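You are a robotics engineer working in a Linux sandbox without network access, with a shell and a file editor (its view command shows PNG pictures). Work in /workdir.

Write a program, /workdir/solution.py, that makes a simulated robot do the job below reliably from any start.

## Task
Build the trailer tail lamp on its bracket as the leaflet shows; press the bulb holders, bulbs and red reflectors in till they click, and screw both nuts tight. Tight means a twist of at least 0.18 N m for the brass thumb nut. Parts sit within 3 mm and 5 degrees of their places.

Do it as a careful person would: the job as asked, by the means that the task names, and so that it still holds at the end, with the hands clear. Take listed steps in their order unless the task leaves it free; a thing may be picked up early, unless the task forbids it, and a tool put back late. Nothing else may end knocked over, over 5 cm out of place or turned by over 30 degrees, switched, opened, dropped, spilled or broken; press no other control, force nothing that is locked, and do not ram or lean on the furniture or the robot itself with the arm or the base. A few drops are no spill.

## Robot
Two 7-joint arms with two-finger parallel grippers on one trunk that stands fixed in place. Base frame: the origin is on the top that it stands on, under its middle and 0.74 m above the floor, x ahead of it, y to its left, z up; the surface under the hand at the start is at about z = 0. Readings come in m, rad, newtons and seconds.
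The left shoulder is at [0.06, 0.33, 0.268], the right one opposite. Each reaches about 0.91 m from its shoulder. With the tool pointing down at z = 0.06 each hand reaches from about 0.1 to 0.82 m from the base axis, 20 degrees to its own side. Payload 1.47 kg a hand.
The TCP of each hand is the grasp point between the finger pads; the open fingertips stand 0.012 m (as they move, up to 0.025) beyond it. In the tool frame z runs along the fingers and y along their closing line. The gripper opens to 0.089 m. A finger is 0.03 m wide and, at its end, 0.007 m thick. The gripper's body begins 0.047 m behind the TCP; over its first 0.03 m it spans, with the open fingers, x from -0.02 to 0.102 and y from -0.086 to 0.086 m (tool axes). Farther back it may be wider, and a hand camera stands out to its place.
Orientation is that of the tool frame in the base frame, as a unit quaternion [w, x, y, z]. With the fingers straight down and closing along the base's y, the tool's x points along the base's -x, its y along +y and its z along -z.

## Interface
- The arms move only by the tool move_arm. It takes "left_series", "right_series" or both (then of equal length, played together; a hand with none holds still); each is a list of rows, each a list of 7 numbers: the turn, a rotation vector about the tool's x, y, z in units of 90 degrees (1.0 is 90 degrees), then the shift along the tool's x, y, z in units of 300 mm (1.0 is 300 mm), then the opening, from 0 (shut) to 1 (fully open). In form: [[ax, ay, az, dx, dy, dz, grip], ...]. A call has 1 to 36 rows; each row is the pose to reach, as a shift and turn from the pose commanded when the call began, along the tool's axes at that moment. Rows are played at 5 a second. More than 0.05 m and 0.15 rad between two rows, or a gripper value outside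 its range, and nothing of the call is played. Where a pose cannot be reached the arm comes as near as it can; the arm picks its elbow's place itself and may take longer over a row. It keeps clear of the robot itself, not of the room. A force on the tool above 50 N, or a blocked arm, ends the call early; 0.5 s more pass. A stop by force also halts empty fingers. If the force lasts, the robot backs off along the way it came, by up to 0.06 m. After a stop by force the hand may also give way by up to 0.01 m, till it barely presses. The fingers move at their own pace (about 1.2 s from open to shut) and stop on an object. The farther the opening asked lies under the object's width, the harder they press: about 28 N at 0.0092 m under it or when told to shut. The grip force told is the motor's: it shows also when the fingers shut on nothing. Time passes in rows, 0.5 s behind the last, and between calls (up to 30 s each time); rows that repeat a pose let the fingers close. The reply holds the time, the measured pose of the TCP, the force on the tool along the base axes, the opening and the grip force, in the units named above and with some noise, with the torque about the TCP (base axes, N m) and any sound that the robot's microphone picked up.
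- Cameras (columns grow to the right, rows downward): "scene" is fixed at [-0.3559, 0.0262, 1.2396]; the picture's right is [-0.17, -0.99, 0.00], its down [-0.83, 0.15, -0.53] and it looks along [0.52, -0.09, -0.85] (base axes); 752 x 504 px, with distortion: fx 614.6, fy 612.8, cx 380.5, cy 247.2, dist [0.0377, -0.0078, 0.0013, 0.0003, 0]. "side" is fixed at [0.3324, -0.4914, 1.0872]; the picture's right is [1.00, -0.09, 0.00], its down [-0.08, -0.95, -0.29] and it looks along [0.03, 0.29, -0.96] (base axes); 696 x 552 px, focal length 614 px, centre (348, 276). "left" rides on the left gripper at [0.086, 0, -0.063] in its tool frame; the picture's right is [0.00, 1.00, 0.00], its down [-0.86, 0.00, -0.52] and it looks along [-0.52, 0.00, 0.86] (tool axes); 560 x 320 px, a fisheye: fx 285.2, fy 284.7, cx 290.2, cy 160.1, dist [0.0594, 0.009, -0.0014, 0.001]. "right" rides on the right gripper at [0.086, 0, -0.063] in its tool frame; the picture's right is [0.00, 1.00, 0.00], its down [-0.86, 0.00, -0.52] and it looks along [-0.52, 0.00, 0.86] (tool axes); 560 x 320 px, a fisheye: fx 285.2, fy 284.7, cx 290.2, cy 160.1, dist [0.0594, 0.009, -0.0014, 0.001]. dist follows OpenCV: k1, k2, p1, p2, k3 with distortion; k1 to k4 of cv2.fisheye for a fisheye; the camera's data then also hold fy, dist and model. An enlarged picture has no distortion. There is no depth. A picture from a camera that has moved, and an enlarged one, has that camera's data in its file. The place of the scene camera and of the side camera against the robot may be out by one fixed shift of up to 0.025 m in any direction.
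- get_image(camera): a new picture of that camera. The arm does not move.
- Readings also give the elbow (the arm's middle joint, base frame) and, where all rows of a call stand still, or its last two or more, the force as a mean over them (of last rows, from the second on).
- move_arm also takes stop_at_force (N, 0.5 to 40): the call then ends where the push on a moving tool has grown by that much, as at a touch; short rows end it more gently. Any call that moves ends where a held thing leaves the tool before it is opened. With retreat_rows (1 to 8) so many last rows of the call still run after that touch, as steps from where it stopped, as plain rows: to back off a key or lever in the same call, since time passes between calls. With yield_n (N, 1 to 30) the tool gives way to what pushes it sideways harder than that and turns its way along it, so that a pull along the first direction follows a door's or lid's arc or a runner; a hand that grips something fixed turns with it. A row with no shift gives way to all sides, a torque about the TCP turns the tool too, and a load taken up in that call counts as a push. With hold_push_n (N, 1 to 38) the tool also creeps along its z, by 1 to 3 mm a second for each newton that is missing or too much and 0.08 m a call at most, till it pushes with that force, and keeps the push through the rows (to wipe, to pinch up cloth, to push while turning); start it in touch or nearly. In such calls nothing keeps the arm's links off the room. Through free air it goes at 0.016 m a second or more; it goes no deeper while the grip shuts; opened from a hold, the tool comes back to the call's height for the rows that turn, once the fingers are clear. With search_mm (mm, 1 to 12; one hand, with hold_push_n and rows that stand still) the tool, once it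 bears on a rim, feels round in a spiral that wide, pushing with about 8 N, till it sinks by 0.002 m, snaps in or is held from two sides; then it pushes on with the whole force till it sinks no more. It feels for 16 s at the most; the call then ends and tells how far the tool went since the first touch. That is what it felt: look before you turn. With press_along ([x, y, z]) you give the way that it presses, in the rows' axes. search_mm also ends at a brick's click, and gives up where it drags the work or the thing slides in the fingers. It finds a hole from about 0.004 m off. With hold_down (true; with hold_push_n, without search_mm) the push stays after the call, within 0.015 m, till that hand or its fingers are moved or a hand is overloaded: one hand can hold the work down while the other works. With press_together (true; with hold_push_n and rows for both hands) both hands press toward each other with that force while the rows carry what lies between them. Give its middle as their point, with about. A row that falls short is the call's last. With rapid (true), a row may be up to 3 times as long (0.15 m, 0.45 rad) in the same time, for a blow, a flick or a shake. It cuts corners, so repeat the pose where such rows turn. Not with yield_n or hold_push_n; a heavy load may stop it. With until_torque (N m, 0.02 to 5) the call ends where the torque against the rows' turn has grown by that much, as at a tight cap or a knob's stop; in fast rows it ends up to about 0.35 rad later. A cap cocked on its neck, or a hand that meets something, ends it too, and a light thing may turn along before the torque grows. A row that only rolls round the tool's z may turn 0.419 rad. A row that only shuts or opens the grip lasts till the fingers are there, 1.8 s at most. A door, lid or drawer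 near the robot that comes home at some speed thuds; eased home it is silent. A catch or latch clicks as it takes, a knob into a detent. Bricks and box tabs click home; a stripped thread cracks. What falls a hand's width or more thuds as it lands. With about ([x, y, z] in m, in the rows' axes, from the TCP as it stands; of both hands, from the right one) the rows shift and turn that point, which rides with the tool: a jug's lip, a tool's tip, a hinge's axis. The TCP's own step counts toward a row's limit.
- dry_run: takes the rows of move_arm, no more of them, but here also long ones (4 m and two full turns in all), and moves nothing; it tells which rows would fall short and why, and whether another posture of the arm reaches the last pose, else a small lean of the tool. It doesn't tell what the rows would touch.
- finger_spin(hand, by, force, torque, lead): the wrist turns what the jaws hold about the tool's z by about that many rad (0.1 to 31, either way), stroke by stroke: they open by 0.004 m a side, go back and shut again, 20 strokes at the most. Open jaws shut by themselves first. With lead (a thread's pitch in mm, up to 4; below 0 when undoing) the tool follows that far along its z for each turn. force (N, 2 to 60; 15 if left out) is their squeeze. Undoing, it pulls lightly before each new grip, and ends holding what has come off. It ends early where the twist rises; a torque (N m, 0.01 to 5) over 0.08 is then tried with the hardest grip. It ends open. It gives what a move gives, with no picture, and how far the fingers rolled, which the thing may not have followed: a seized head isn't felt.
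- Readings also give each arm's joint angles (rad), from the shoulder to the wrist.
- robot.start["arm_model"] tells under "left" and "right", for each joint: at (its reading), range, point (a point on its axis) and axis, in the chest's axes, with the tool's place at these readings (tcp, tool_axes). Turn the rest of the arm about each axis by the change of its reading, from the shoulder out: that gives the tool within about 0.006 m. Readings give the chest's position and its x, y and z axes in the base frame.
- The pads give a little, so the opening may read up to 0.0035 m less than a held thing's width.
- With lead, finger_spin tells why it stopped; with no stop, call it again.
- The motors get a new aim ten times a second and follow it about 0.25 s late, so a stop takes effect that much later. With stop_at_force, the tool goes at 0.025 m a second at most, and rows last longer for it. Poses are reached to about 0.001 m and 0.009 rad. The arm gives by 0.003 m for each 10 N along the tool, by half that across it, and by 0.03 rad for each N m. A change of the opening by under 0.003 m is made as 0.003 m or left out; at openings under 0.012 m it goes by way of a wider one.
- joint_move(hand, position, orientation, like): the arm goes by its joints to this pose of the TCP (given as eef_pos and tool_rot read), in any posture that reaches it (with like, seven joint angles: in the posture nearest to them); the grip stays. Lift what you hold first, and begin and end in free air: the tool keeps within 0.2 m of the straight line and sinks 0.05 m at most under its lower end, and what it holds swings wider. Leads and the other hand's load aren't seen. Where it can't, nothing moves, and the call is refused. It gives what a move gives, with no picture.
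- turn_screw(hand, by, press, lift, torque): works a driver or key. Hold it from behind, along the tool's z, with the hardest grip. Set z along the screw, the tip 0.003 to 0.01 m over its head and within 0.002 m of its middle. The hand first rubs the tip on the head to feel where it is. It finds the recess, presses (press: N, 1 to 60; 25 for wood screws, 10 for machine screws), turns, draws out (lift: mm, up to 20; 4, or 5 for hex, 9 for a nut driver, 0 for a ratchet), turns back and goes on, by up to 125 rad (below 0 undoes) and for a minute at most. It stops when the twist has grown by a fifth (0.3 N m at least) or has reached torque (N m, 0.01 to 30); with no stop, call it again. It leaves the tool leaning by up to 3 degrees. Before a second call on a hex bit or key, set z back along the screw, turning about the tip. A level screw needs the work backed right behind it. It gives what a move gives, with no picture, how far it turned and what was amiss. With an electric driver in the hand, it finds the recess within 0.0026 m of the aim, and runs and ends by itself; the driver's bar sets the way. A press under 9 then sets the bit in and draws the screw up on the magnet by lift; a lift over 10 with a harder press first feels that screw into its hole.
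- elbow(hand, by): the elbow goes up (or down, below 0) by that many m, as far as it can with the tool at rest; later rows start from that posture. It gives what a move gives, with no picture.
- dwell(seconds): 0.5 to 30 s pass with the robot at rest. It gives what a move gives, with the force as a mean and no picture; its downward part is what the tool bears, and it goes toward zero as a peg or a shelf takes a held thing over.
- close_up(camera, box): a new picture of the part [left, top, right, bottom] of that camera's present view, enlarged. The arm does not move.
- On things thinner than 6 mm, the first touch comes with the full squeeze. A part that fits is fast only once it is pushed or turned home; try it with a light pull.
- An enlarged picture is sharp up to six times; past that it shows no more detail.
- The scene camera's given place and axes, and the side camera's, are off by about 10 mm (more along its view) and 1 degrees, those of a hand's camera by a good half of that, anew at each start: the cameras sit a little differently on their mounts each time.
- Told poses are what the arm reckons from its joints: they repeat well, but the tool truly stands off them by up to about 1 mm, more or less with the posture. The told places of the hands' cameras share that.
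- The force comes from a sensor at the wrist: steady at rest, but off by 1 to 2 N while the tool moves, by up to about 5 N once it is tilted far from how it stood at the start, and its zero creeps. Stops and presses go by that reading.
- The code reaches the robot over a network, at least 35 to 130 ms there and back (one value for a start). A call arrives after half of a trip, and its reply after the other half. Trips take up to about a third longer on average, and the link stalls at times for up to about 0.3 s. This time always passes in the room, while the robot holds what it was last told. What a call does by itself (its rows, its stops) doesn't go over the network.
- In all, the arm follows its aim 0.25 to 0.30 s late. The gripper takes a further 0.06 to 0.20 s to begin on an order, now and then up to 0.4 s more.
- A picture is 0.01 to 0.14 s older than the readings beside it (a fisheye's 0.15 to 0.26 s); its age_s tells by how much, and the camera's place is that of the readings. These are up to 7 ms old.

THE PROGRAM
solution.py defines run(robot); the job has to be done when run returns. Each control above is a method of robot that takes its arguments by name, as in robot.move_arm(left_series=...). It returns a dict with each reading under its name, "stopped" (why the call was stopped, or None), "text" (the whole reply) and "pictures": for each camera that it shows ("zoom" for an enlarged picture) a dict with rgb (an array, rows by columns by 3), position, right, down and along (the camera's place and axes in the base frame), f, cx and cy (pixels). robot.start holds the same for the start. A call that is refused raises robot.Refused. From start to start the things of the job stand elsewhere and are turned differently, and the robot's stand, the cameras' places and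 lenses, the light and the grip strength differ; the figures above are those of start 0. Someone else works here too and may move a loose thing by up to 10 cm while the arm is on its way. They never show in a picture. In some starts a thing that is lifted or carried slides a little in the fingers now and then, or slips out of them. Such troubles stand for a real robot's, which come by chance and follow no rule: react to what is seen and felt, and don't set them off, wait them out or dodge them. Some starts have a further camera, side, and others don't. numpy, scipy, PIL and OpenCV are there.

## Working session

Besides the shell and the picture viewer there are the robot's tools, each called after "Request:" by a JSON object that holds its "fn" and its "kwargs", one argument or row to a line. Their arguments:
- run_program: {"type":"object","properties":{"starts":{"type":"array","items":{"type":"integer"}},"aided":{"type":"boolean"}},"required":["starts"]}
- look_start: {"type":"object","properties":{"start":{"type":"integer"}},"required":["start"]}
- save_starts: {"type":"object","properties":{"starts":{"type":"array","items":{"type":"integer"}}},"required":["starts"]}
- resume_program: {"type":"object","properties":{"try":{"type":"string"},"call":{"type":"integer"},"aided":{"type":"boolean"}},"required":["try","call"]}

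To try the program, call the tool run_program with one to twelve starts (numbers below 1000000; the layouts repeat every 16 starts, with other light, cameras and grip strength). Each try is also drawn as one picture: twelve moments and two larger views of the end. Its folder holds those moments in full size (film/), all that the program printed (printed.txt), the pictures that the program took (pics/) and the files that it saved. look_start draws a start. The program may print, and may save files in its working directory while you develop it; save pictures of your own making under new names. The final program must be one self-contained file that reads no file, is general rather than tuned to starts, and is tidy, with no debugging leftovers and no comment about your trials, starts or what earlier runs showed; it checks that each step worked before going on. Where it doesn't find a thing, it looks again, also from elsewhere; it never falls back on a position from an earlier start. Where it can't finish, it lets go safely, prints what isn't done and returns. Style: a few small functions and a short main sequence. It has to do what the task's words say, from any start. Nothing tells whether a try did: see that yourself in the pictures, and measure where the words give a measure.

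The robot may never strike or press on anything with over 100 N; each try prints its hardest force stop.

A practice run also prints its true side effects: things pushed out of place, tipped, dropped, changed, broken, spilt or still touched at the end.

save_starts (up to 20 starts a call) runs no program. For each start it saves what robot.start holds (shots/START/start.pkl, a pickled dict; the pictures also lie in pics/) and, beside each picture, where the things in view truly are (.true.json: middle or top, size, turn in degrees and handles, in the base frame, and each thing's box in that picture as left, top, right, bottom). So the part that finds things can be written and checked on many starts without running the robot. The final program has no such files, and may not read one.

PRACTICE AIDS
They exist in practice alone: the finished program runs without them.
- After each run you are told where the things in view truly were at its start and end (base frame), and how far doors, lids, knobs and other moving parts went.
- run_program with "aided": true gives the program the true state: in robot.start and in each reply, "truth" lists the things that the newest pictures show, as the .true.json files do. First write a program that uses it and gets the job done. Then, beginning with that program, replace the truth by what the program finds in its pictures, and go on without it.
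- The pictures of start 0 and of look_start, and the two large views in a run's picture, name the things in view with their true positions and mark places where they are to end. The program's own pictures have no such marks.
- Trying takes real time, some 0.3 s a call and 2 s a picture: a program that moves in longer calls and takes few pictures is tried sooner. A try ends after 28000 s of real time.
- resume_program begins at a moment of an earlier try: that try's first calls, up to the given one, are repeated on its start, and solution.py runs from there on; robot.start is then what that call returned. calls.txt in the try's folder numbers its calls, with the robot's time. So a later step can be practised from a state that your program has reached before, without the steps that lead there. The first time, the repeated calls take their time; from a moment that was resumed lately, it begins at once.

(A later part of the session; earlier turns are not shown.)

```bash
cd /workdir/dev; cat lg2.sh; cat eps.py; ./lg2.sh 037_start129 | head -150
```

```text
#!/bin/bash
# short log of a run
grep -v "^  \[\|^  picture\|^examine\|^lamp_in" /workdir/runs/$1/log.txt | sed 's/hold \[.*//; s/twist\[[^]]*\]//; s/take_stock: missing/miss/; s/plan_next: //; s/np.float64//g; s/0\.\([0-9][0-9][0-9]\)[0-9]/.\1/g; s/  */ /g' | cut -c1-${2:-130}
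import sys,re
def episodes(run):
    L=open(f'/workdir/runs/{run}/log.txt').read().split('#### STEP ')[1:]
    return L
if __name__=='__main__':
    run=sys.argv[1]; pat=sys.argv[2]; W=int(sys.argv[3]) if sys.argv[3:] else 150; full=sys.argv[4:]
    for i,e in enumerate(episodes(run)):
        last=[l for l in e.split('\n') if 'RESULT' in l]
        if re.search(pat,f'#{i} '+(last[0] if last else 'NONE')):
            print(f'---- {run} #{i}')
            for l in e.split('\n'):
                if l and (full or not l.startswith('  ')) and not l.startswith('@@ at') and 'picture' not in l:
                    l=re.sub(r'([\[ ,-])0\.',r'\1.',l); l=re.sub(r' +',' ',l); l=l.replace('twist[. . .]','').replace('plan_next: ','').replace('examine: ','').replace('take_stock: missing','miss'); l=re.sub(r'(\.\d\d\d)\d',r'\1',l); l=re.sub(r' hold \[.*','',l); l=re.sub(r'moved \[.*?\] ','',l)
                    print(l[:W])
calibrate: left None err [0. 0. 0.] [0. 0. 0.]
calibrate: left [ .221 -.250 0. ] yaw-1.567 tilt0.000 err [ .006 -.002 -.006] [-.000 -.000 .002]
calibrate: right [ .221 -.250 0. ] yaw-1.574 tilt0.000 err [-.003 .004 0.003 ] [-.009 -.000 .008]
miss leaflet, orange bulb, white bulb | hunches leaflet 0.53 [ 0.478 -0.185], leaflet 0.39 [ 0.474 -0.293], orange bulb 0.51 [0.21
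miss orange bulb, white bulb, reflector | hunches leaflet 0.53 [ 0.478 -0.185], leaflet 0.39 [ 0.474 -0.293], orange bulb 0.51 [0.
miss white bulb, reflector | hunches leaflet 0.39 [ 0.474 -0.293], orange bulb 0.51 [0.216 0.115], orange bulb 0.51 [0.216 0.115],
miss white bulb, reflector | hunches leaflet 0.39 [ 0.474 -0.293], orange bulb 0.32 [-0.114 -0.909], reflector 0.50 [ 0.175 -0.248
miss white bulb, reflector | hunches leaflet 0.39 [ 0.474 -0.293], orange bulb 0.32 [-0.114 -0.909], reflector 0.50 [ 0.175 -0.248
miss white bulb, reflector | hunches leaflet 0.39 [ 0.474 -0.293], orange bulb 0.32 [-0.114 -0.909], reflector 0.50 [ 0.175 -0.248
miss white bulb, reflector | hunches leaflet 0.39 [ 0.474 -0.293], orange bulb 0.32 [-0.114 -0.909], reflector 0.50 [ 0.175 -0.248
miss white bulb, reflector | hunches leaflet 0.39 [ 0.474 -0.293], orange bulb 0.32 [-0.114 -0.909], reflector 0.50 [ 0.175 -0.248
miss white bulb, reflector | hunches leaflet 0.39 [ 0.474 -0.293], orange bulb 0.32 [-0.114 -0.909], reflector 0.50 [ 0.175 -0.248
miss white bulb | hunches leaflet 0.39 [ 0.474 -0.293], orange bulb 0.32 [-0.114 -0.909], reflector 0.50 [ 0.175 -0.248], reflecto
miss white bulb | hunches leaflet 0.39 [ 0.474 -0.293], orange bulb 0.32 [-0.114 -0.909], reflector 0.50 [ 0.175 -0.248], reflecto
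miss white bulb | hunches leaflet 0.39 [ 0.474 -0.293], orange bulb 0.32 [-0.114 -0.909], reflector 0.50 [ 0.175 -0.248], reflecto
miss white bulb | hunches leaflet 0.39 [ 0.474 -0.293], orange bulb 0.32 [-0.114 -0.909], reflector 0.50 [ 0.175 -0.248], reflecto
miss white bulb | hunches leaflet 0.39 [ 0.474 -0.293], orange bulb 0.32 [-0.114 -0.909], reflector 0.50 [ 0.175 -0.248], reflecto
miss white bulb | hunches leaflet 0.39 [ 0.474 -0.293], orange bulb 0.32 [-0.114 -0.909], reflector 0.50 [ 0.175 -0.248], reflecto
miss white bulb | hunches leaflet 0.39 [ 0.474 -0.293], orange bulb 0.32 [-0.114 -0.909], reflector 0.50 [ 0.175 -0.248], reflecto
miss white bulb | hunches leaflet 0.39 [ 0.474 -0.293], orange bulb 0.32 [-0.114 -0.909], reflector 0.50 [ 0.175 -0.248], reflecto
miss white bulb | hunches leaflet 0.39 [ 0.474 -0.293], orange bulb 0.32 [-0.114 -0.909], reflector 0.50 [ 0.175 -0.248], reflecto
miss white bulb | hunches leaflet 0.39 [ 0.474 -0.293], orange bulb 0.32 [-0.114 -0.909], reflector 0.50 [ 0.175 -0.248], reflecto
miss white bulb | hunches leaflet 0.39 [ 0.474 -0.293], orange bulb 0.32 [-0.114 -0.909], reflector 0.50 [ 0.175 -0.248], reflecto
miss white bulb | hunches leaflet 0.39 [ 0.474 -0.293], orange bulb 0.32 [-0.114 -0.909], reflector 0.50 [ 0.175 -0.248], reflecto
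miss | hunches leaflet 0.39 [ 0.474 -0.293], orange bulb 0.32 [-0.114 -0.909], reflector 0.50 [ 0.175 -0.248], reflector 0.35 [ 0.
survey: lamp [ .221 -.250 0. ] yaw-1.571 tilt0.000
 bracket: [ .198 -.250 0.035 ] yaw-1.57
 leaflet: [ .477 -.182 .135] yaw-1.60
 gasket's rest: [ .203 -.024 .007] yaw0.06
 gasket: [ .203 -.024 .015] yaw0.06
 cover: [ .220 -.476 .016] yaw0.00
 rack: [.119 0.091 .009] yaw-1.64
 tape: [.530 .299 .023] yaw-0.00
 can: [ .534 -0.799 .063] yaw-0.00
 orange holder: [-.044 -.187 .012] yaw-0.00
 red holder: [.364 .117 .013] yaw-0.00
 white holder: [ .328 -.181 0.013 ] yaw0.00
 orange bulb: [.218 .114 .012] yaw3.03
 red bulb: [ .154 -.154 .013] yaw2.35
 white bulb: [-.078 .067 .012] yaw3.06
 orange lens: [ .197 -.567 .020] yaw-0.00
 red lens: [-.038 -.389 .019] yaw-0.00
 white lens: [ .235 -.693 .019] yaw0.00
 cup: [ .328 -.393 .012] yaw-0.00
 cup: [ .401 -.654 .015] yaw-0.00
 cup: [ .058 -.669 .013] yaw-0.00
 nut: [ .335 -.229 .009] yaw-0.00
 nut: [.270 .089 .011] yaw-0.00
 reflector: [ .172 -.260 .022] yaw0.10
 reflector: [.081 0.222 .007] yaw0.00
 washer: [.095 .116 .023] yaw-0.00
 washer: [.092 .066 .022] yaw-0.00 [85s cpu]
#### STEP 0 gasket at call 163 clock 301
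plan_next raised Trouble: no arm can take the gasket from where it seems to lie
no arm can take the gasket from where it seems to lie; trying again
miss | hunches leaflet 0.39 [ 0.474 -0.293], orange bulb 0.32 [-0.114 -0.909], reflector 0.50 [ 0.175 -0.248], reflector 0.35 [ 0.
plan_next raised Trouble: no arm can take the gasket from where it seems to lie
no arm can take the gasket from where it seems to lie; trying again
miss | hunches leaflet 0.39 [ 0.474 -0.293], orange bulb 0.32 [-0.114 -0.909], reflector 0.50 [ 0.175 -0.248], reflector 0.35 [ 0.
push_clear: pushed
miss gasket's rest | hunches leaflet 0.39 [ 0.474 -0.293], orange bulb 0.32 [-0.114 -0.909], reflector 0.50 [ 0.175 -0.248], refle
plan_next raised Trouble: no arm can take the gasket from where it seems to lie
no arm can take the gasket from where it seems to lie; trying again
miss gasket's rest | hunches leaflet 0.39 [ 0.474 -0.293], orange bulb 0.32 [-0.114 -0.909], reflector 0.50 [ 0.175 -0.248], refle
plan_next raised Trouble: no arm can take the gasket from where it seems to lie
no arm can take the gasket from where it seems to lie; trying again
miss gasket's rest | hunches leaflet 0.39 [ 0.474 -0.293], orange bulb 0.32 [-0.114 -0.909], reflector 0.50 [ 0.175 -0.248], refle
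push_clear: pushed
miss gasket's rest | hunches leaflet 0.39 [ 0.474 -0.293], orange bulb 0.32 [-0.114 -0.909], reflector 0.50 [ 0.175 -0.248], refle
plan_next raised Trouble: no arm can take the gasket from where it seems to lie
no arm can take the gasket from where it seems to lie; trying again
miss gasket's rest | hunches leaflet 0.39 [ 0.474 -0.293], orange bulb 0.32 [-0.114 -0.909], reflector 0.50 [ 0.175 -0.248], refle
plan_next raised Trouble: no arm can take the gasket from where it seems to lie
no arm can take the gasket from where it seems to lie; trying again
miss gasket's rest | hunches leaflet 0.39 [ 0.474 -0.293], orange bulb 0.32 [-0.114 -0.909], reflector 0.50 [ 0.175 -0.248], refle
push_clear: pushed
miss gasket's rest, gasket, orange bulb | hunches leaflet 0.39 [ 0.474 -0.293], orange bulb 0.32 [-0.114 -0.909], reflector 0.50 [
miss gasket's rest, gasket, orange bulb | hunches leaflet 0.39 [ 0.474 -0.293], orange bulb 0.32 [-0.114 -0.909], reflector 0.50 [
miss gasket's rest, gasket, orange bulb | hunches leaflet 0.39 [ 0.474 -0.293], orange bulb 0.32 [-0.114 -0.909], reflector 0.50 [
miss gasket's rest, gasket, orange bulb | hunches leaflet 0.39 [ 0.474 -0.293], orange bulb 0.32 [-0.114 -0.909], reflector 0.50 [
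miss gasket's rest | hunches leaflet 0.39 [ 0.474 -0.293], orange bulb 0.32 [-0.114 -0.909], reflector 0.50 [ 0.175 -0.248], refle
plan_next raised Trouble: no arm can take the gasket from where it seems to lie
no arm can take the gasket from where it seems to lie; trying again
miss gasket's rest | hunches leaflet 0.39 [ 0.474 -0.293], orange bulb 0.32 [-0.114 -0.909], reflector 0.50 [ 0.175 -0.248], refle
plan_next raised Trouble: no arm can take the gasket from where it seems to lie
no arm can take the gasket from where it seems to lie; trying again
miss gasket's rest, gasket, reflector | hunches leaflet 0.39 [ 0.474 -0.293], orange bulb 0.32 [-0.114 -0.909], reflector 0.50 [ 0
miss gasket's rest, gasket, reflector | hunches leaflet 0.39 [ 0.474 -0.293], orange bulb 0.32 [-0.114 -0.909], reflector 0.50 [ 0
miss gasket's rest, gasket, reflector | hunches leaflet 0.39 [ 0.474 -0.293], orange bulb 0.32 [-0.114 -0.909], reflector 0.50 [ 0
miss gasket's rest, reflector | hunches leaflet 0.39 [ 0.474 -0.293], orange bulb 0.32 [-0.114 -0.909], reflector 0.50 [ 0.175 -0.
== gasket FIT right cost2.7 slants 0.22 0.20 open0.078 from [ .143 -.037 .010] to [ .221 -.250 0.019 ] 
== gasket FIT right cost2.4 slants 0.19 0.20 open0.078 from [ .204 -.032 .007] to [ .221 -.250 0.019 ] 
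== gasket FIT right cost2.4 slants 0.00 0.00 open0.069 from [ .205 -.031 .012] to [ .221 -.250 0.019 ] 
check_load: v0286 shift [0.1 0.2 0.1] turn [-0. -0.001 -0.002] edges 0.84
check_seat: gasket {'v0297': [0.95, 0.95, 0.95, 0.27]} (array([ 0.1, -1.2, 0. ]), (0.0)) 
#### STEP 1 orange holder at call 297 clock 711
== orange holder FIT right cost1.6 slants 0.20 0.20 open0.042 from [-.044 -.187 -.001] to [ .221 -.188 .011] 
check_load: v0308 shift [-0.1 -0.8 0.9] turn [ 0. -0.001 0. ] edges 0.28
check_seat: orange holder {'v0319': [0.92, 0.92, 0.92, 0.16]} (array([-1.1, -0.5, 4.9]), (0.0)) 
check_seat: orange holder {'v0333': [0.8, 0.81, 0.31, 0.21]} (array([-0.2, -0.3, -0.6]), (0.0)) fast
#### STEP 2 red holder at call 333 clock 788
== red holder FIT right cost1.2 slants 0.00 0.00 open0.042 from [ .364 .117 -.000] to [ .221 -.250 .011] 
check_load: v0356 shift [0. 0.1 0.8] turn [-0. -0.001 -0. ] edges 0.37
check_seat: red holder {'v0367': [0.84, 0.83, 0.85, 0.15]} (array([-0.2, 0.6, 5.4]), (0.0)) 
check_seat: red holder {'v0380': [0.8, 0.8, 0.24, 0.27]} (array([-0.2, -0.2, -0.6]), (0.0)) fast
#### STEP 3 white holder at call 380 clock 870
== white holder FIT right cost1.1 slants 0.00 0.00 open0.042 from [ .328 -.181 -0.001 ] to [ .221 -.312 .011] 
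check_load: v0397 shift [-0. -0.1 -0. ] turn [-0. -0. -0.] edges 0.46
check_seat: white holder {'v0408': [0.86, 0.86, 0.86, 0.11]} (array([-0.4, -1.2, 6.5]), (0.0)) 
check_seat: white holder {'v0421': [0.77, 0.77, 0.27, 0.15]} (array([-0.2, -0.7, -0.7]), (0.0)) fast
#### STEP 4 cup at call 421 clock 941
== cup FIT right cost1.0 slants 0.20 0.20 open0.069 from [ .328 -.393 -.000] to [ .221 -.188 0.021 ] 
check_load: v0441 shift [ 0.1 -0.6 1. ] turn [-0. 0.003 0. ] edges 0.58
check_seat: cup {'v0448': [0.82, 0.82, 0.82, 0.11]} (array([-0.1, -1. , -0.5]), (0.0)) 
#### STEP 5 cup at call 448 clock 979
== cup FIT right cost0.8 slants 0.00 0.00 open0.069 from [ .401 -.654 .002] to [ .221 -.250 0.021 ] 
check_load: v0468 shift [0.1 0.6 0. ] turn [ 0. -0.002 0. ] edges 0.52
check_seat: cup {'v0475': [0.88, 0.8, 0.76, 0.08]} (array([-0.8, -0.5, -0.5]), (0.0)) 
#### STEP 6 cup at call 475 clock 1018
== cup FIT right cost1.1 slants 0.00 0.00 open0.069 from [ .058 -.669 .000] to [ .221 -.312 0.021 ] 
check_load: v0495 shift [0. 0.1 0. ] turn [-0. -0.001 0. ] edges 0.40
check_seat: cup {'v0506': [0.88, 0.88, 0.89, 0.16]} (array([-0.4, -0.8, 0. ]), (0.0)) 
#### STEP 7 orange bulb at call 506 clock 1064
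== orange bulb RELAY right cost2.5 slants 0.45 1.18 open0.037 from [.195 .117 .009] to [ .311 -.010 0. ] 
check_load: v0522 shift [ 0. -0.7 0. ] turn [-0. -0. -0.] edges 0.22
== orange bulb FIT left cost0.4 slants 0.00 0.00 open0.037 from [ .311 -.010 0. ] to [ .221 -.188 .025] 
check_load: v0544 shift [-0. -0. 0.] turn [-0. 0.001 0. ] edges 0.32
check_seat: orange bulb {'v0555': [0.94, 0.94, 0.66, 0.17]} (array([-0.5, -0.4, 3.2]), (0.0)) 
check_seat: orange bulb {'v0566': [0.8, 0.47, 0.63, 0.24]} (array([-0.8, -0.7, 2.1]), (0.0)) fast
#### STEP 8 red bulb at call 566 clock 1181
== red bulb RELAY left cost4.2 slants 0.39 1.18 open0.037 from [ .169 -0.17 .013] to [ .231 -.010 0. ] 
check_load: v0584 shift [-1.3 -1.7 0.5] turn [-0. -0. -0.] edges 0.46
== red bulb FIT right cost1.4 slants 0.00 0.00 open0.037 from [ .231 -.010 0. ] to [ .221 -.250 .025] 
check_load: v0613 shift [-0. -0.4 -0. ] turn [-0. 0. -0.] edges 0.16
check_seat: red bulb {'v0623': [0.92, 0.92, 0.57, 0.18]} (array([-0.4, -1.7, 4.5]), (0.0)) 
check_seat: red bulb {'v0636': [0.79, 0.58, 0.57, 0.21]} (array([-0.5, -1.5, 2.5]), (0.0)) fast
#### STEP 9 white bulb at call 636 clock 1326
== white bulb RELAY right cost2.8 slants 0.96 0.59 open0.037 from [-.056 .065 0.012 ] to [ .231 -.010 0. ] 
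the right arm finds no way; trying again
check_load: v0662 shift [-1.7 -0.6 1.2] turn [-0. 0. 0.] edges 0.32
== white bulb RELAY right cost2.9 slants 0.96 0.59 open0.037 from [.211 .209 .009] to [ .231 -.010 0. ] 
check_load: v0682 shift [ 0.1 -0.9 0.2] turn [ 0. 0. -0.] edges 0.45
== white bulb FIT right cost1.1 slants 0.00 0.00 open0.037 from [ .231 -.010 0. ] to [ .221 -.312 .025] 
check_load: v0702 shift [ 0. 0.3 -0. ] turn [ 0. -0.001 -0. ] edges 0.33
check_seat: white bulb {'v0711': [0.8, 0.83, 0.62, 0.27]} (array([-0.3, -0.4, 3.8]), (0.0)) 
check_seat: white bulb {'v0723': [0.72, 0.58, 0.58, 0.27]} (array([-0.9, -0.9, 2.3]), (0.0)) fast
#### STEP 10 orange lens at call 723 clock 1540
== orange lens FIT right cost1.0 slants 0.20 0.20 open0.061 from [ .197 -.567 .001] to [ .221 -.188 .040] 
check_load: v0744 shift [ 0. -0.8 0.8] turn [-0. 0.001 0. ] edges 0.58
check_seat: orange lens {'v0751': [0.79, 0.79, 0.79, 0.11]} (array([-0. , -1.2, 2.2]), (0.0)) 
```

View /workdir/runs/037_start129/film.png

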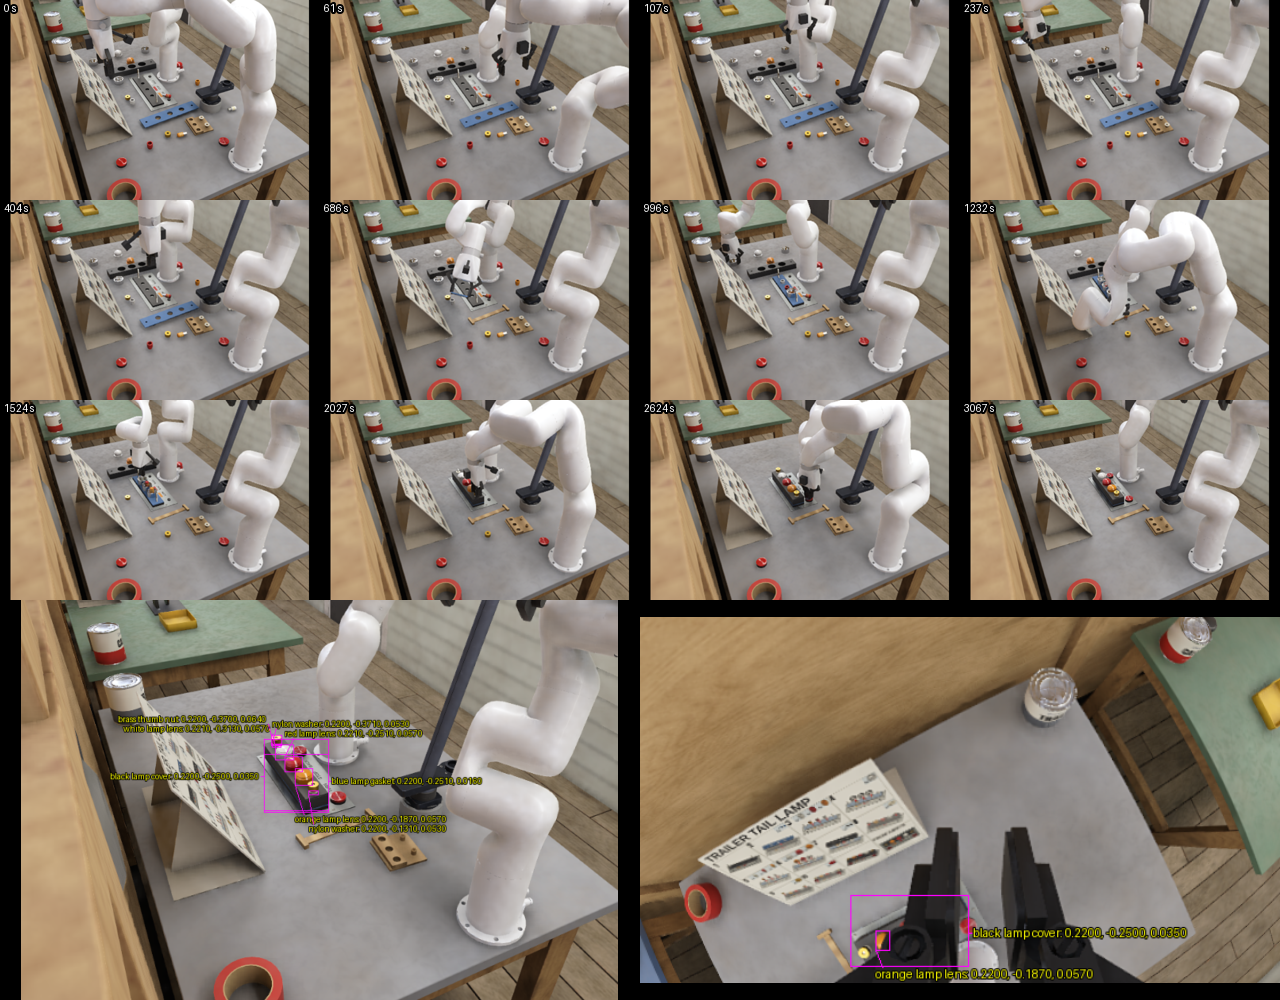

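```bash
cd /workdir/dev; python3 eps.py 037_start129 "#1[789]" 170 | grep -v "^miss"; echo; python3 eps.py 037_start134 "#(4|5|6|18|19) " 170 | sed 's/| hunches.*//' | uniq
```

```text
---- 037_start129 #17
17 nut at call 946 clock 2052
== nut FIT right cost1.2 slants .00 .00 open0.044  from [.270 .089 .002] to [ .221 -.370 .066 ]
v0954 nut .82 -> [.270 .090 .000] yaw-.524 tilt0.000
check_load: v0967 shift [-. -.7 -. ] turn [. .001 . ] edges .26
lamp_in: shift [-.510 .247 -.087] yaw -.002 tilt .002
check_seat: nut {'v0978': [.89, .89, .89, .26]} (array([-.9, -1.3, 8. ]), np.float64(0.0)) 
the right arm cannot get there; trying again
the right arm cannot get there; trying again
the right arm cannot get there; trying again
the right arm cannot get there; trying again
the right arm cannot get there; trying again
check_seat: nut {'v1038': [.92, .92, .92, .21]} (array([-1. , . , 1.1]), np.float64(0.0)) fast
---- 037_start129 #18
18 reflector at call 1038 clock 2546
== reflector FIT left cost2.6 slants .39 .39 open0.058  from [.081 .222 .000] to [ .155 -.130 .008 ]
v1047 reflector .74 -> [.081 .222 .000] yaw1.833 tilt0.000
check_load: v1070 shift [ .1 -.4 -. ] turn [ .001 -.002 -. ] edges .33
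lamp_in: shift [-.381 -.103 1.101] yaw .005 tilt .003
check_seat: reflector {'v1081': [.91, .77, .77, .77]} (array([-.4, -.3, 1.8]), np.float64(0.083)) 
check_seat: reflector {'v1095': [.94, .97, .97, .97]} (array([ .4, -.4, 1. ]), np.float64(0.054)) fast
---- 037_start129 #19
19 reflector at call 1095 clock 2638
plan_next raised Trouble: no arm can take the reflector from where it seems to lie
no arm can take the reflector from where it seems to lie; trying again
== reflector RELAY left cost4.1 slants .55 .98 open0.058  from [ .232 -.250 .072] to [.331 .069 . ]
v1185 reflector .42 -> [ .237 -.251 .072] yaw3.120 tilt1.696
v1185 reflector .50 -> [ .241 -.250 .052] yaw0.000 tilt0.000
v1185 reflector .46 -> [ .261 -.252 .072 ] yaw-.048 tilt1.699
v1185 reflector .38 -> [ .237 -.253 .071] yaw-3.052 tilt1.669
v1185 reflector .43 -> [ .235 -.251 .071] yaw3.119 tilt1.697
v1185 reflector .36 -> [ .238 -.248 .072 ] yaw2.859 tilt1.663
the reflector does not show where it was last seen; trying again
== reflector FIT right cost5.7 slants .39 .39 open0.058  from [.491 .144 .000] to [ .155 -.370 .008 ]
v1260 reflector .75 -> [.491 .145 .000] yaw-.785 tilt0.000
v1260 reflector .74 -> [.491 .145 .000] yaw-.000 tilt0.000
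v1260 reflector .43 -> [.486 .151 .02 ] yaw2.407 tilt1.531
v1260 reflector .33 -> [.472 .163 .019] yaw-.508 tilt1.376
v1260 reflector .32 -> [.487 .151 .02 ] yaw-.272 tilt1.664
v1260 reflector .32 -> [.486 .148 .02 ] yaw-1.125 tilt1.666
check_load: v1277 shift [.6 .4 1.6] turn [-. .002 . ] edges .47
lamp_in: shift [ .874 -.221 .558] yaw -.001 tilt .002
check_seat: reflector {'v1290': [.73, .73, .72, .73]} (array([-. , .2, 1.4]), np.float64(0.0)) 
check_seat: reflector {'v1303': [.61, .64, .8, .33]} (array([ .1, -.4, .9]), np.float64(0.0)) fast
The lamp is built.

---- 037_start134 #4
4 cup at call 223 clock 392
== cup FIT left cost0.3 slants .00 .00 open0.069  from [ .298 -.198 -. ] to [ .219 -.188 .021 ]
v0231 cup .73 -> [ .297 -.198 -.000] yaw1.571 tilt0.000
the fingers did not close on the cup; trying again
miss 
== cup RELAY left cost4.3 slants .64 .98 open0.073 twist[ .2 -. -. ] from [ .243 -.114 .029] to [.409 .049 . ]
miss red bulb, cup 
the cup does not show where it was last seen; trying again
miss red bulb, cup 
miss cup 
miss white bulb 
== cup FIT left cost3.8 slants .89 .59 open0.069  from [ .183 -.119 .03 ] to [ .219 -.188 .021 ]
miss white bulb, cup 
the cup does not show where it was last seen; trying again
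miss cup 
miss 
== cup RELAY left cost4.7 slants .52 .59 open0.069  from [ .188 -.290 .03 ] to [.362 .089 .025]
miss white bulb, cup 
the cup does not show where it was last seen; trying again
miss 
== cup FIT left cost0.4 slants .00 .00 open0.069  from [ .353 -.274 .000] to [ .219 -.188 .021 ]
v0295 cup .87 -> [ .353 -.275 .000] yaw2.618 tilt0.000
v0295 cup .89 -> [ .353 -.275 .000] yaw-.000 tilt0.000
v0295 cup .53 -> [ .354 -.274 .026] yaw3.142 tilt3.142
v0295 cup .32 -> [ .370 -.280 .025] yaw2.860 tilt1.469
v0295 cup .34 -> [ .370 -.287 .025] yaw2.148 tilt1.527
v0295 cup .30 -> [ .350 -.282 .025] yaw0.354 tilt1.492
check_load: v0307 shift [ .1 -.6 .4] turn [-. -.003 . ] edges .60
lamp_in: shift [-.449 -.238 .563] yaw .002 tilt .001
check_seat: cup {'v0316': [.9, .9, .9, .1]} (array([ .2, -.7, -.2]), np.float64(0.0)) 
---- 037_start134 #5
5 cup at call 316 clock 623
== cup FIT right cost1.1 slants .00 .00 open0.069  from [ .300 -.649 -.000] to [ .219 -.250 .021 ]
v0323 cup .85 -> [ .300 -.649 -.000] yaw-2.356 tilt0.000
check_load: v0342 shift [-. .5 -. ] turn [-. . -.] edges .39
lamp_in: shift [ .342 -.332 .456] yaw -.002 tilt .000
check_seat: cup {'v0350': [.89, .87, .9, .18]} (array([.8, .4, .2]), np.float64(0.0)) 
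---- 037_start134 #6
6 cup at call 350 clock 671
== cup FIT right cost1.0 slants .00 .00 open0.069  from [ .066 -.666 .001 ] to [ .219 -.312 .021 ]
v0355 cup .76 -> [ .066 -.667 . ] yaw-2.094 tilt0.000
check_load: v0369 shift [-. .7 . ] turn [-. -. -.] edges .49
lamp_in: shift [.180 .615 .460] yaw -.003 tilt .001
check_seat: cup {'v0378': [.9, .9, .9, .19]} (array([.1, . , .3]), np.float64(0.0)) 
---- 037_start134 #18
18 reflector at call 913 clock 2117
== reflector FIT right cost1.6 slants .20 .20 open0.058  from [.024 .141 .000] to [ .153 -.130 .008 ]
v0919 reflector .72 -> [.025 .141 .000] yaw2.618 tilt0.000
check_load: v0935 shift [ .1 .5 -. ] turn [-. -.001 -. ] edges .53
lamp_in: shift [-.877 -.687 1.176] yaw -.000 tilt .001
check_seat: reflector {'v0946': [.94, .84, .83, .83]} (array([ .1, -.3, 1.9]), np.float64(0.072)) 
check_seat: reflector {'v0963': [.94, .94, .94, .94]} (array([.7, . , 1.3]), np.float64(0.062)) fast
---- 037_start134 #19
19 reflector at call 963 clock 2212
== reflector FIT right cost5.9 slants .39 .39 open0.058  from [.265 .157 .001] to [ .153 -.370 .008 ]
v0972 reflector .70 -> [.268 .157 .000] yaw-1.571 tilt0.000
check_load: v0991 shift [. . .] turn [. . .] edges .28
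lamp_in: shift [-.787 -.145 .093] yaw -.004 tilt .000
the right arm cannot get there; trying again
check_load: v1011 shift [.4 1. 1.1] turn [-. . .] edges .42
== reflector FIT right cost6.2 slants .39 .39 open0.058  from [.329 .109 . ] to [ .153 -.370 .008 ]
v1019 reflector .75 -> [.327 .110 .000] yaw0.262 tilt0.000
v1019 reflector .73 -> [.327 .110 .000] yaw0.000 tilt0.000
v1019 reflector .45 -> [.319 .108 .02 ] yaw0.295 tilt1.586
v1019 reflector .33 -> [.321 .110 .02 ] yaw0.652 tilt1.680
the reflector slipped out of the fingers; trying again
miss reflector 
miss 
plan_next raised Trouble: no arm can take the reflector from where it seems to lie
no arm can take the reflector from where it seems to lie; trying again
miss reflector 
miss 
== reflector RELAY right cost4.8 slants .03 .20 open0.058 twist[-. -. -.2] from [ .161 -.243 .024 ] to [ .329 -.237 .02 ]
miss reflector 
the reflector does not show where it was last seen; trying again
miss reflector 
miss 
== reflector RELAY right cost5.4 slants .10 .00 open0.058  from [ .182 -.249 .025 ] to [ .329 -.157 .02 ]
the right arm finds no way; trying again
== reflector RELAY right cost5.4 slants .09 .20 open0.058 twist[ . -. .2] from [ .182 -.249 .025 ] to [ .329 -.157 .02 ]
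v1223 reflector .53 -> [ .207 -.248 .071] yaw2.964 tilt1.565
v1223 reflector .56 -> [ .207 -.248 .071] yaw2.946 tilt1.560
v1223 reflector .40 -> [ .201 -.243 .071] yaw-2.804 tilt1.529
v1223 reflector .36 -> [ .205 -.256 .072 ] yaw1.916 tilt1.527
== reflector RELAY right cost4.9 slants .01 .00 open0.058  from [ .207 -.248 .071] to [ .329 -.157 .02 ]
miss reflector 
the reflector does not show where it was last seen; trying again
miss reflector 
miss 
== reflector RELAY right cost7.9 slants .54 .98 open0.053 twist[.35 . . ] from [ .226 -.243 .072] to [.269 .069 . ]
v1288 reflector .47 -> [ .237 -.245 .052 ] yaw0.000 tilt0.000
v1288 reflector .38 -> [ .238 -.246 .072 ] yaw0.423 tilt1.539
v1288 reflector .31 -> [ .256 -.239 .072 ] yaw0.281 tilt1.651
v1288 reflector .33 -> [ .255 -.238 .072 ] yaw0.396 tilt1.661
v1288 reflector .31 -> [ .256 -.239 .072 ] yaw0.307 tilt1.661
v1288 reflector .44 -> [ .233 -.246 .071] yaw-2.853 tilt1.648
== reflector RELAY right cost4.6 slants .59 .59 open0.058  from [ .237 -.245 .052 ] to [ .329 -.230 . ]
v1292 reflector .49 -> [ .239 -.246 .052 ] yaw-2.880 tilt0.000
v1292 reflector .48 -> [ .239 -.246 .052] yaw-.000 tilt0.000
v1292 reflector .30 -> [ .234 -.247 .071] yaw-2.890 tilt1.710
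v1292 reflector .33 -> [ .239 -.249 .072 ] yaw-2.610 tilt1.655
v1292 reflector .30 -> [ .259 -.239 .072] yaw0.384 tilt1.699
v1292 reflector .33 -> [ .229 -.244 .072 ] yaw3.114 tilt1.766
the fingers did not close on the reflector; trying again
miss reflector 
miss 
plan_next raised Trouble: no arm can take the reflector from where it seems to lie
no arm can take the reflector from where it seems to lie; trying again
miss reflector 
WATCHDOG
```

View /workdir/runs/037_start134/film.png

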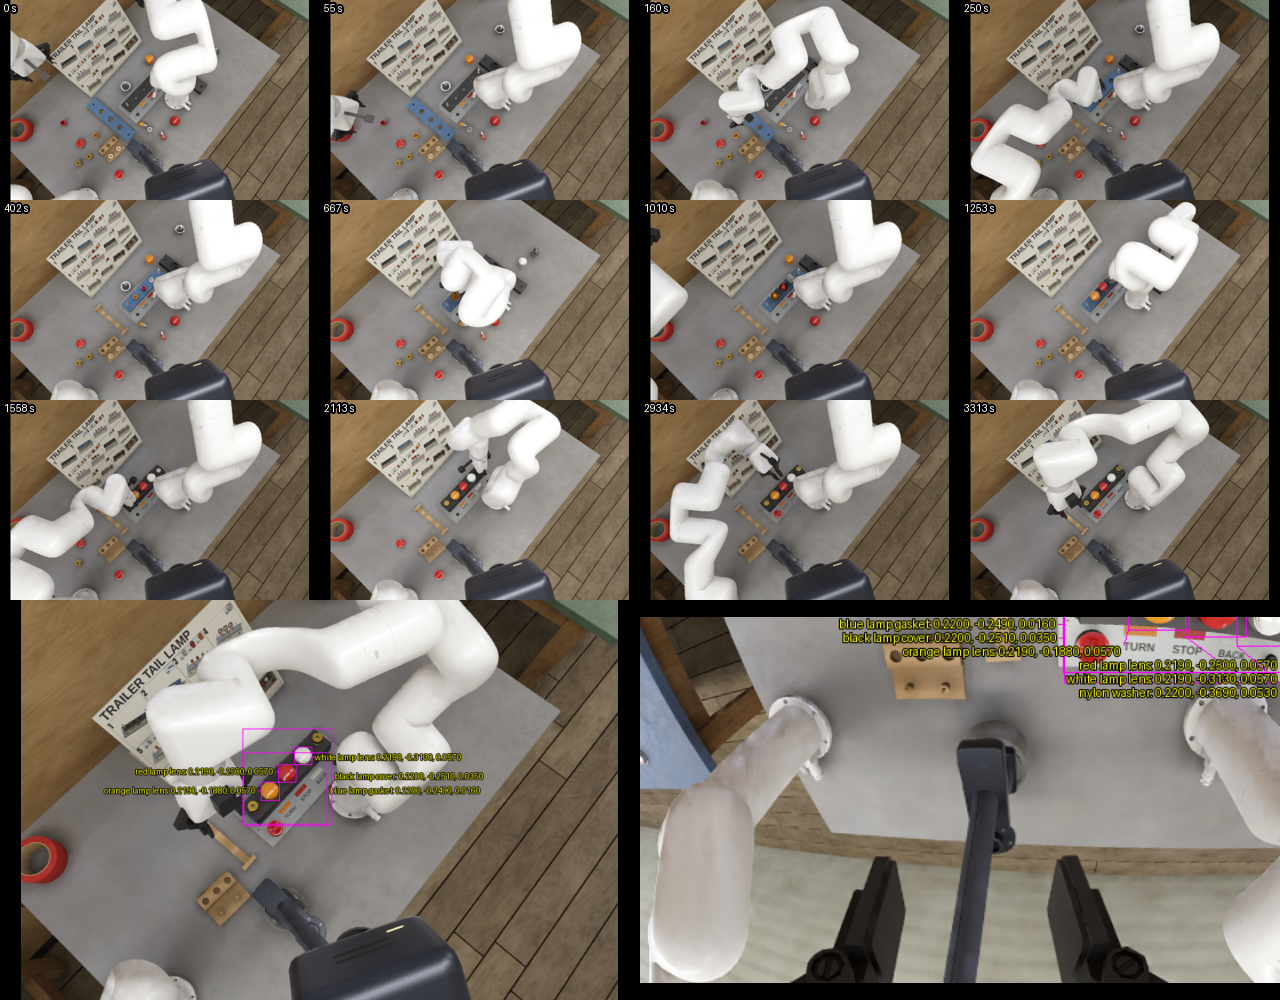

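```bash
cd /workdir/dev; python3 eps.py 037_start134 "#19 " 230 full | sed 's/| hunches.*//' | uniq | head -75
```

```text
---- 037_start134 #19
19 reflector at call 963 clock 2212
== reflector FIT right cost5.9 slants .39 .39 open0.058  from [.265 .157 .001] to [ .153 -.370 .008 ]
 [964] 2243s move_ r p[.328,-.476,.692] F[-.9,-.5,.7] w0.057 
 [965] 2246s joint l p[.459,.031,.353] F[.4,-.9,.6] w0.015 
 [966] 2248s joint l p[.427,.372,.591] F[1.0,-1.5,.7] w0.015 
 [967] 2249s joint l p[.329,.476,.691] F[1.1,-1.8,1.1] w0.015 
 [968] 2251s joint r p[.486,-.245,.517] F[-.9,1.1,.7] w0.057 
 [969] 2253s joint r p[.373,.031,.320] F[-.6,.2,-.2] w0.057 
 [970] 2255s joint r p[.265,.184,.096] F[-.3,.7,-.2] w0.057 
v0972 reflector .70 -> [.268 .157 .000] yaw-1.571 tilt0.000
 [973] 2258s move_ r p[.267,.175,.076] F[-.2,.2,.1] w0.057 
 [974] 2259s move_ r p[.268,.176,.076] F[-.8,.3,-.2] w0.057 
 [975] 2260s move_ r p[.268,.176,.076] F[-.9,.3,.2] w0.057 
 [976] 2262s move_ r {'stop_at_force': 5} p[.267,.157,.029] F[-.8,.4,.0] w0.057 
 [977] 2263s move_ r p[.268,.156,.030] F[-.7,.2,-.3] w0.057 
 [978] 2264s move_ r p[.268,.157,.029] F[-.7,.5,-.4] w0.057 
 [979] 2265s move_ r p[.268,.157,.029] F[-.8,.4,.1] w0.040 
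 [980] 2267s move_ r p[.268,.156,.090] F[-.2,.3,-.7] w0.040 
 [981] 2274s joint r p[.365,.140,.114] F[-1.0,-.5,.5] w0.040 
 [982] joint_move REFUSED it found no way there; nothing moved {'position': [.528, .076, .425], 'like': [.987, -.005, -.489, 1.989, -1.422, -.254, 1.509]}
 [983] 2275s joint r p[.505,.157,.278] F[-1.5,-.3,2.3] w0.040 
 [984] 2277s joint r p[.527,.075,.425] F[-.9,-1.0,2.5] w0.040 
 [985] joint_move REFUSED it found no way there; nothing moved {'position': [.334, -.227, .132], 'like': [1.13, .008, -.94, 2.34, -2.92, -.767, 2.612]}
 [986] 2278s joint r p[.447,-.024,.246] F[-.4,.4,2.8] w0.040 
 [987] 2280s joint r p[.334,-.228,.131] F[-.8,1.7,.9] w0.040 
 [988] 2282s joint r p[.236,-.438,.174] F[-.4,1.3,.5] w0.040 
 [989] 2283s joint r p[.165,-.376,.092] F[-.2,1.3,1.0] w0.040 
check_load: v0991 shift [. . .] turn [. . .] edges .28
lamp_in: shift [-.787 -.145 .093] yaw -.004 tilt .000
 [992] 2286s move_ r p[.156,-.372,.056] F[-.4,1.4,1.0] w0.040 right hand out of reach,approached as far as the arm can: row 4 (row 4: the arm would meet the robot's body; short by .009 m and .0 rad)
the right arm cannot get there; trying again
 [993] 2288s move_ l p[.328,.476,.692] F[1.3,-1.9,.9] w0.015 
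 [994] 2289s move_ r p[.165,-.376,.092] F[-.8,1.2,.8] w0.040 
 [995] 2310s joint r p[.205,-.433,.127] F[-.5,1.4,.4] w0.040 
 [996] 2312s joint r p[.335,-.377,.112] F[-.8,1.5,1.1] w0.040 
 [997] joint_move REFUSED it found no way there; nothing moved {'position': [.262, -.008, .187], 'like': [1.329, -.023, -.864, 2.451, -2.091, -.767, 1.855]}
 [998] 2314s joint r p[.351,-.186,.126] F[-.5,1.5,1.9] w0.040 
 [999] 2315s joint r p[.260,-.008,.187] F[-.3,1.2,2.2] w0.040 
 [1000] joint_move REFUSED it found no way there; nothing moved {'position': [.527, .106, .212], 'like': [1.212, .297, -.467, 1.999, -1.052, .3, .918]}
 [1001] joint_move REFUSED it found no way there; nothing moved {'position': [.436, .086, .211], 'like': [1.306, .134, -.7, 2.225, -1.574, -.232, 1.386]}
 [1002] 2317s joint r p[.355,.048,.195] F[-.8,1.0,2.4] w0.040 
 [1003] 2318s joint r p[.435,.085,.21] F[-.6,.4,2.5] w0.040 
 [1004] 2319s joint r p[.494,.103,.219] F[-1.3,.1,2.4] w0.040 
 [1005] 2321s joint r p[.526,.105,.211] F[-1.1,-.5,1.9] w0.039 
 [1006] 2322s joint r p[.527,.100,.185] F[-1.4,-.2,1.0] w0.039 
 [1007] 2323s joint r p[.492,.095,.145] F[-.9,.2,.9] w0.039 
 [1008] 2324s joint r p[.424,.097,.107] F[-.7,.8,.6] w0.039 
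 [1009] 2325s joint r p[.328,.109,.089] F[-.3,.5,.0] w0.039 
check_load: v1011 shift [.4 1. 1.1] turn [-. . .] edges .42
 [1012] 2328s move_ r p[.329,.110,.050] F[-.5,.5,-.2] w0.039 
 [1013] 2331s move_ r {'stop_at_force': 2.5} p[.329,.110,.033] F[-.8,.3,.2] w0.039 stopped in row 14 (right hand): FORCE
 [1014] 2332s move_ r p[.329,.110,.033] F[-.3,.5,-.2] w0.048 
 [1015] 2334s move_ r p[.329,.108,.090] F[-.6,.5,-.6] w0.048 
== reflector FIT right cost6.2 slants .39 .39 open0.058  from [.329 .109 . ] to [ .153 -.370 .008 ]
 [1016] 2365s move_ r p[.329,.108,.089] F[-.6,.7,-.7] w0.057 
 [1017] 2368s joint r p[.303,.102,.094] F[-.7,.8,1.3] w0.057 
v1019 reflector .75 -> [.327 .110 .000] yaw0.262 tilt0.000
v1019 reflector .73 -> [.327 .110 .000] yaw0.000 tilt0.000
v1019 reflector .45 -> [.319 .108 .02 ] yaw0.295 tilt1.586
v1019 reflector .33 -> [.321 .110 .02 ] yaw0.652 tilt1.680
 [1020] 2371s move_ r p[.308,.105,.076] F[-1.0,1.0,1.6] w0.057 
 [1021] 2373s move_ r {'stop_at_force': 5} p[.328,.110,.030] F[-1.1,.6,1.8] w0.057 
 [1022] 2375s move_ r p[.328,.110,.030] F[-1.1,.7,1.8] w0.040 
 [1023] 2376s move_ r p[.327,.109,.09] F[-.8,.8,1.3] w0.040 
 [1024] 2382s joint r p[.425,.170,.341] F[.1,1.3,4.1] w0.040 
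 [1025] 2385s joint r p[.502,.062,.477] F[-1.0,-1.8,3.2] w0.003 heard: thud | stopped (right hand): the held thing left the tool
the reflector slipped out of the fingers; trying again
 [1026] 2386s move_ l p[.328,.476,.692] F[1.2,-2.4,.8] w0.015 heard: thud
 [1027] 2387s move_ r p[.503,.062,.496] F[-.6,-1.3,2.8] w0.0 
 [1028] 2390s joint r p[.474,.086,.224] F[-1.2,1.4,.4] w0.0 
miss reflector 
 [1031] 2397s joint r p[.439,.041,.211] F[-.6,1.1,2.3] w0.0 
miss reflector 
 [1034] 2402s joint r p[.419,.057,.198] F[-.4,1.5,.3] w0.0 
```

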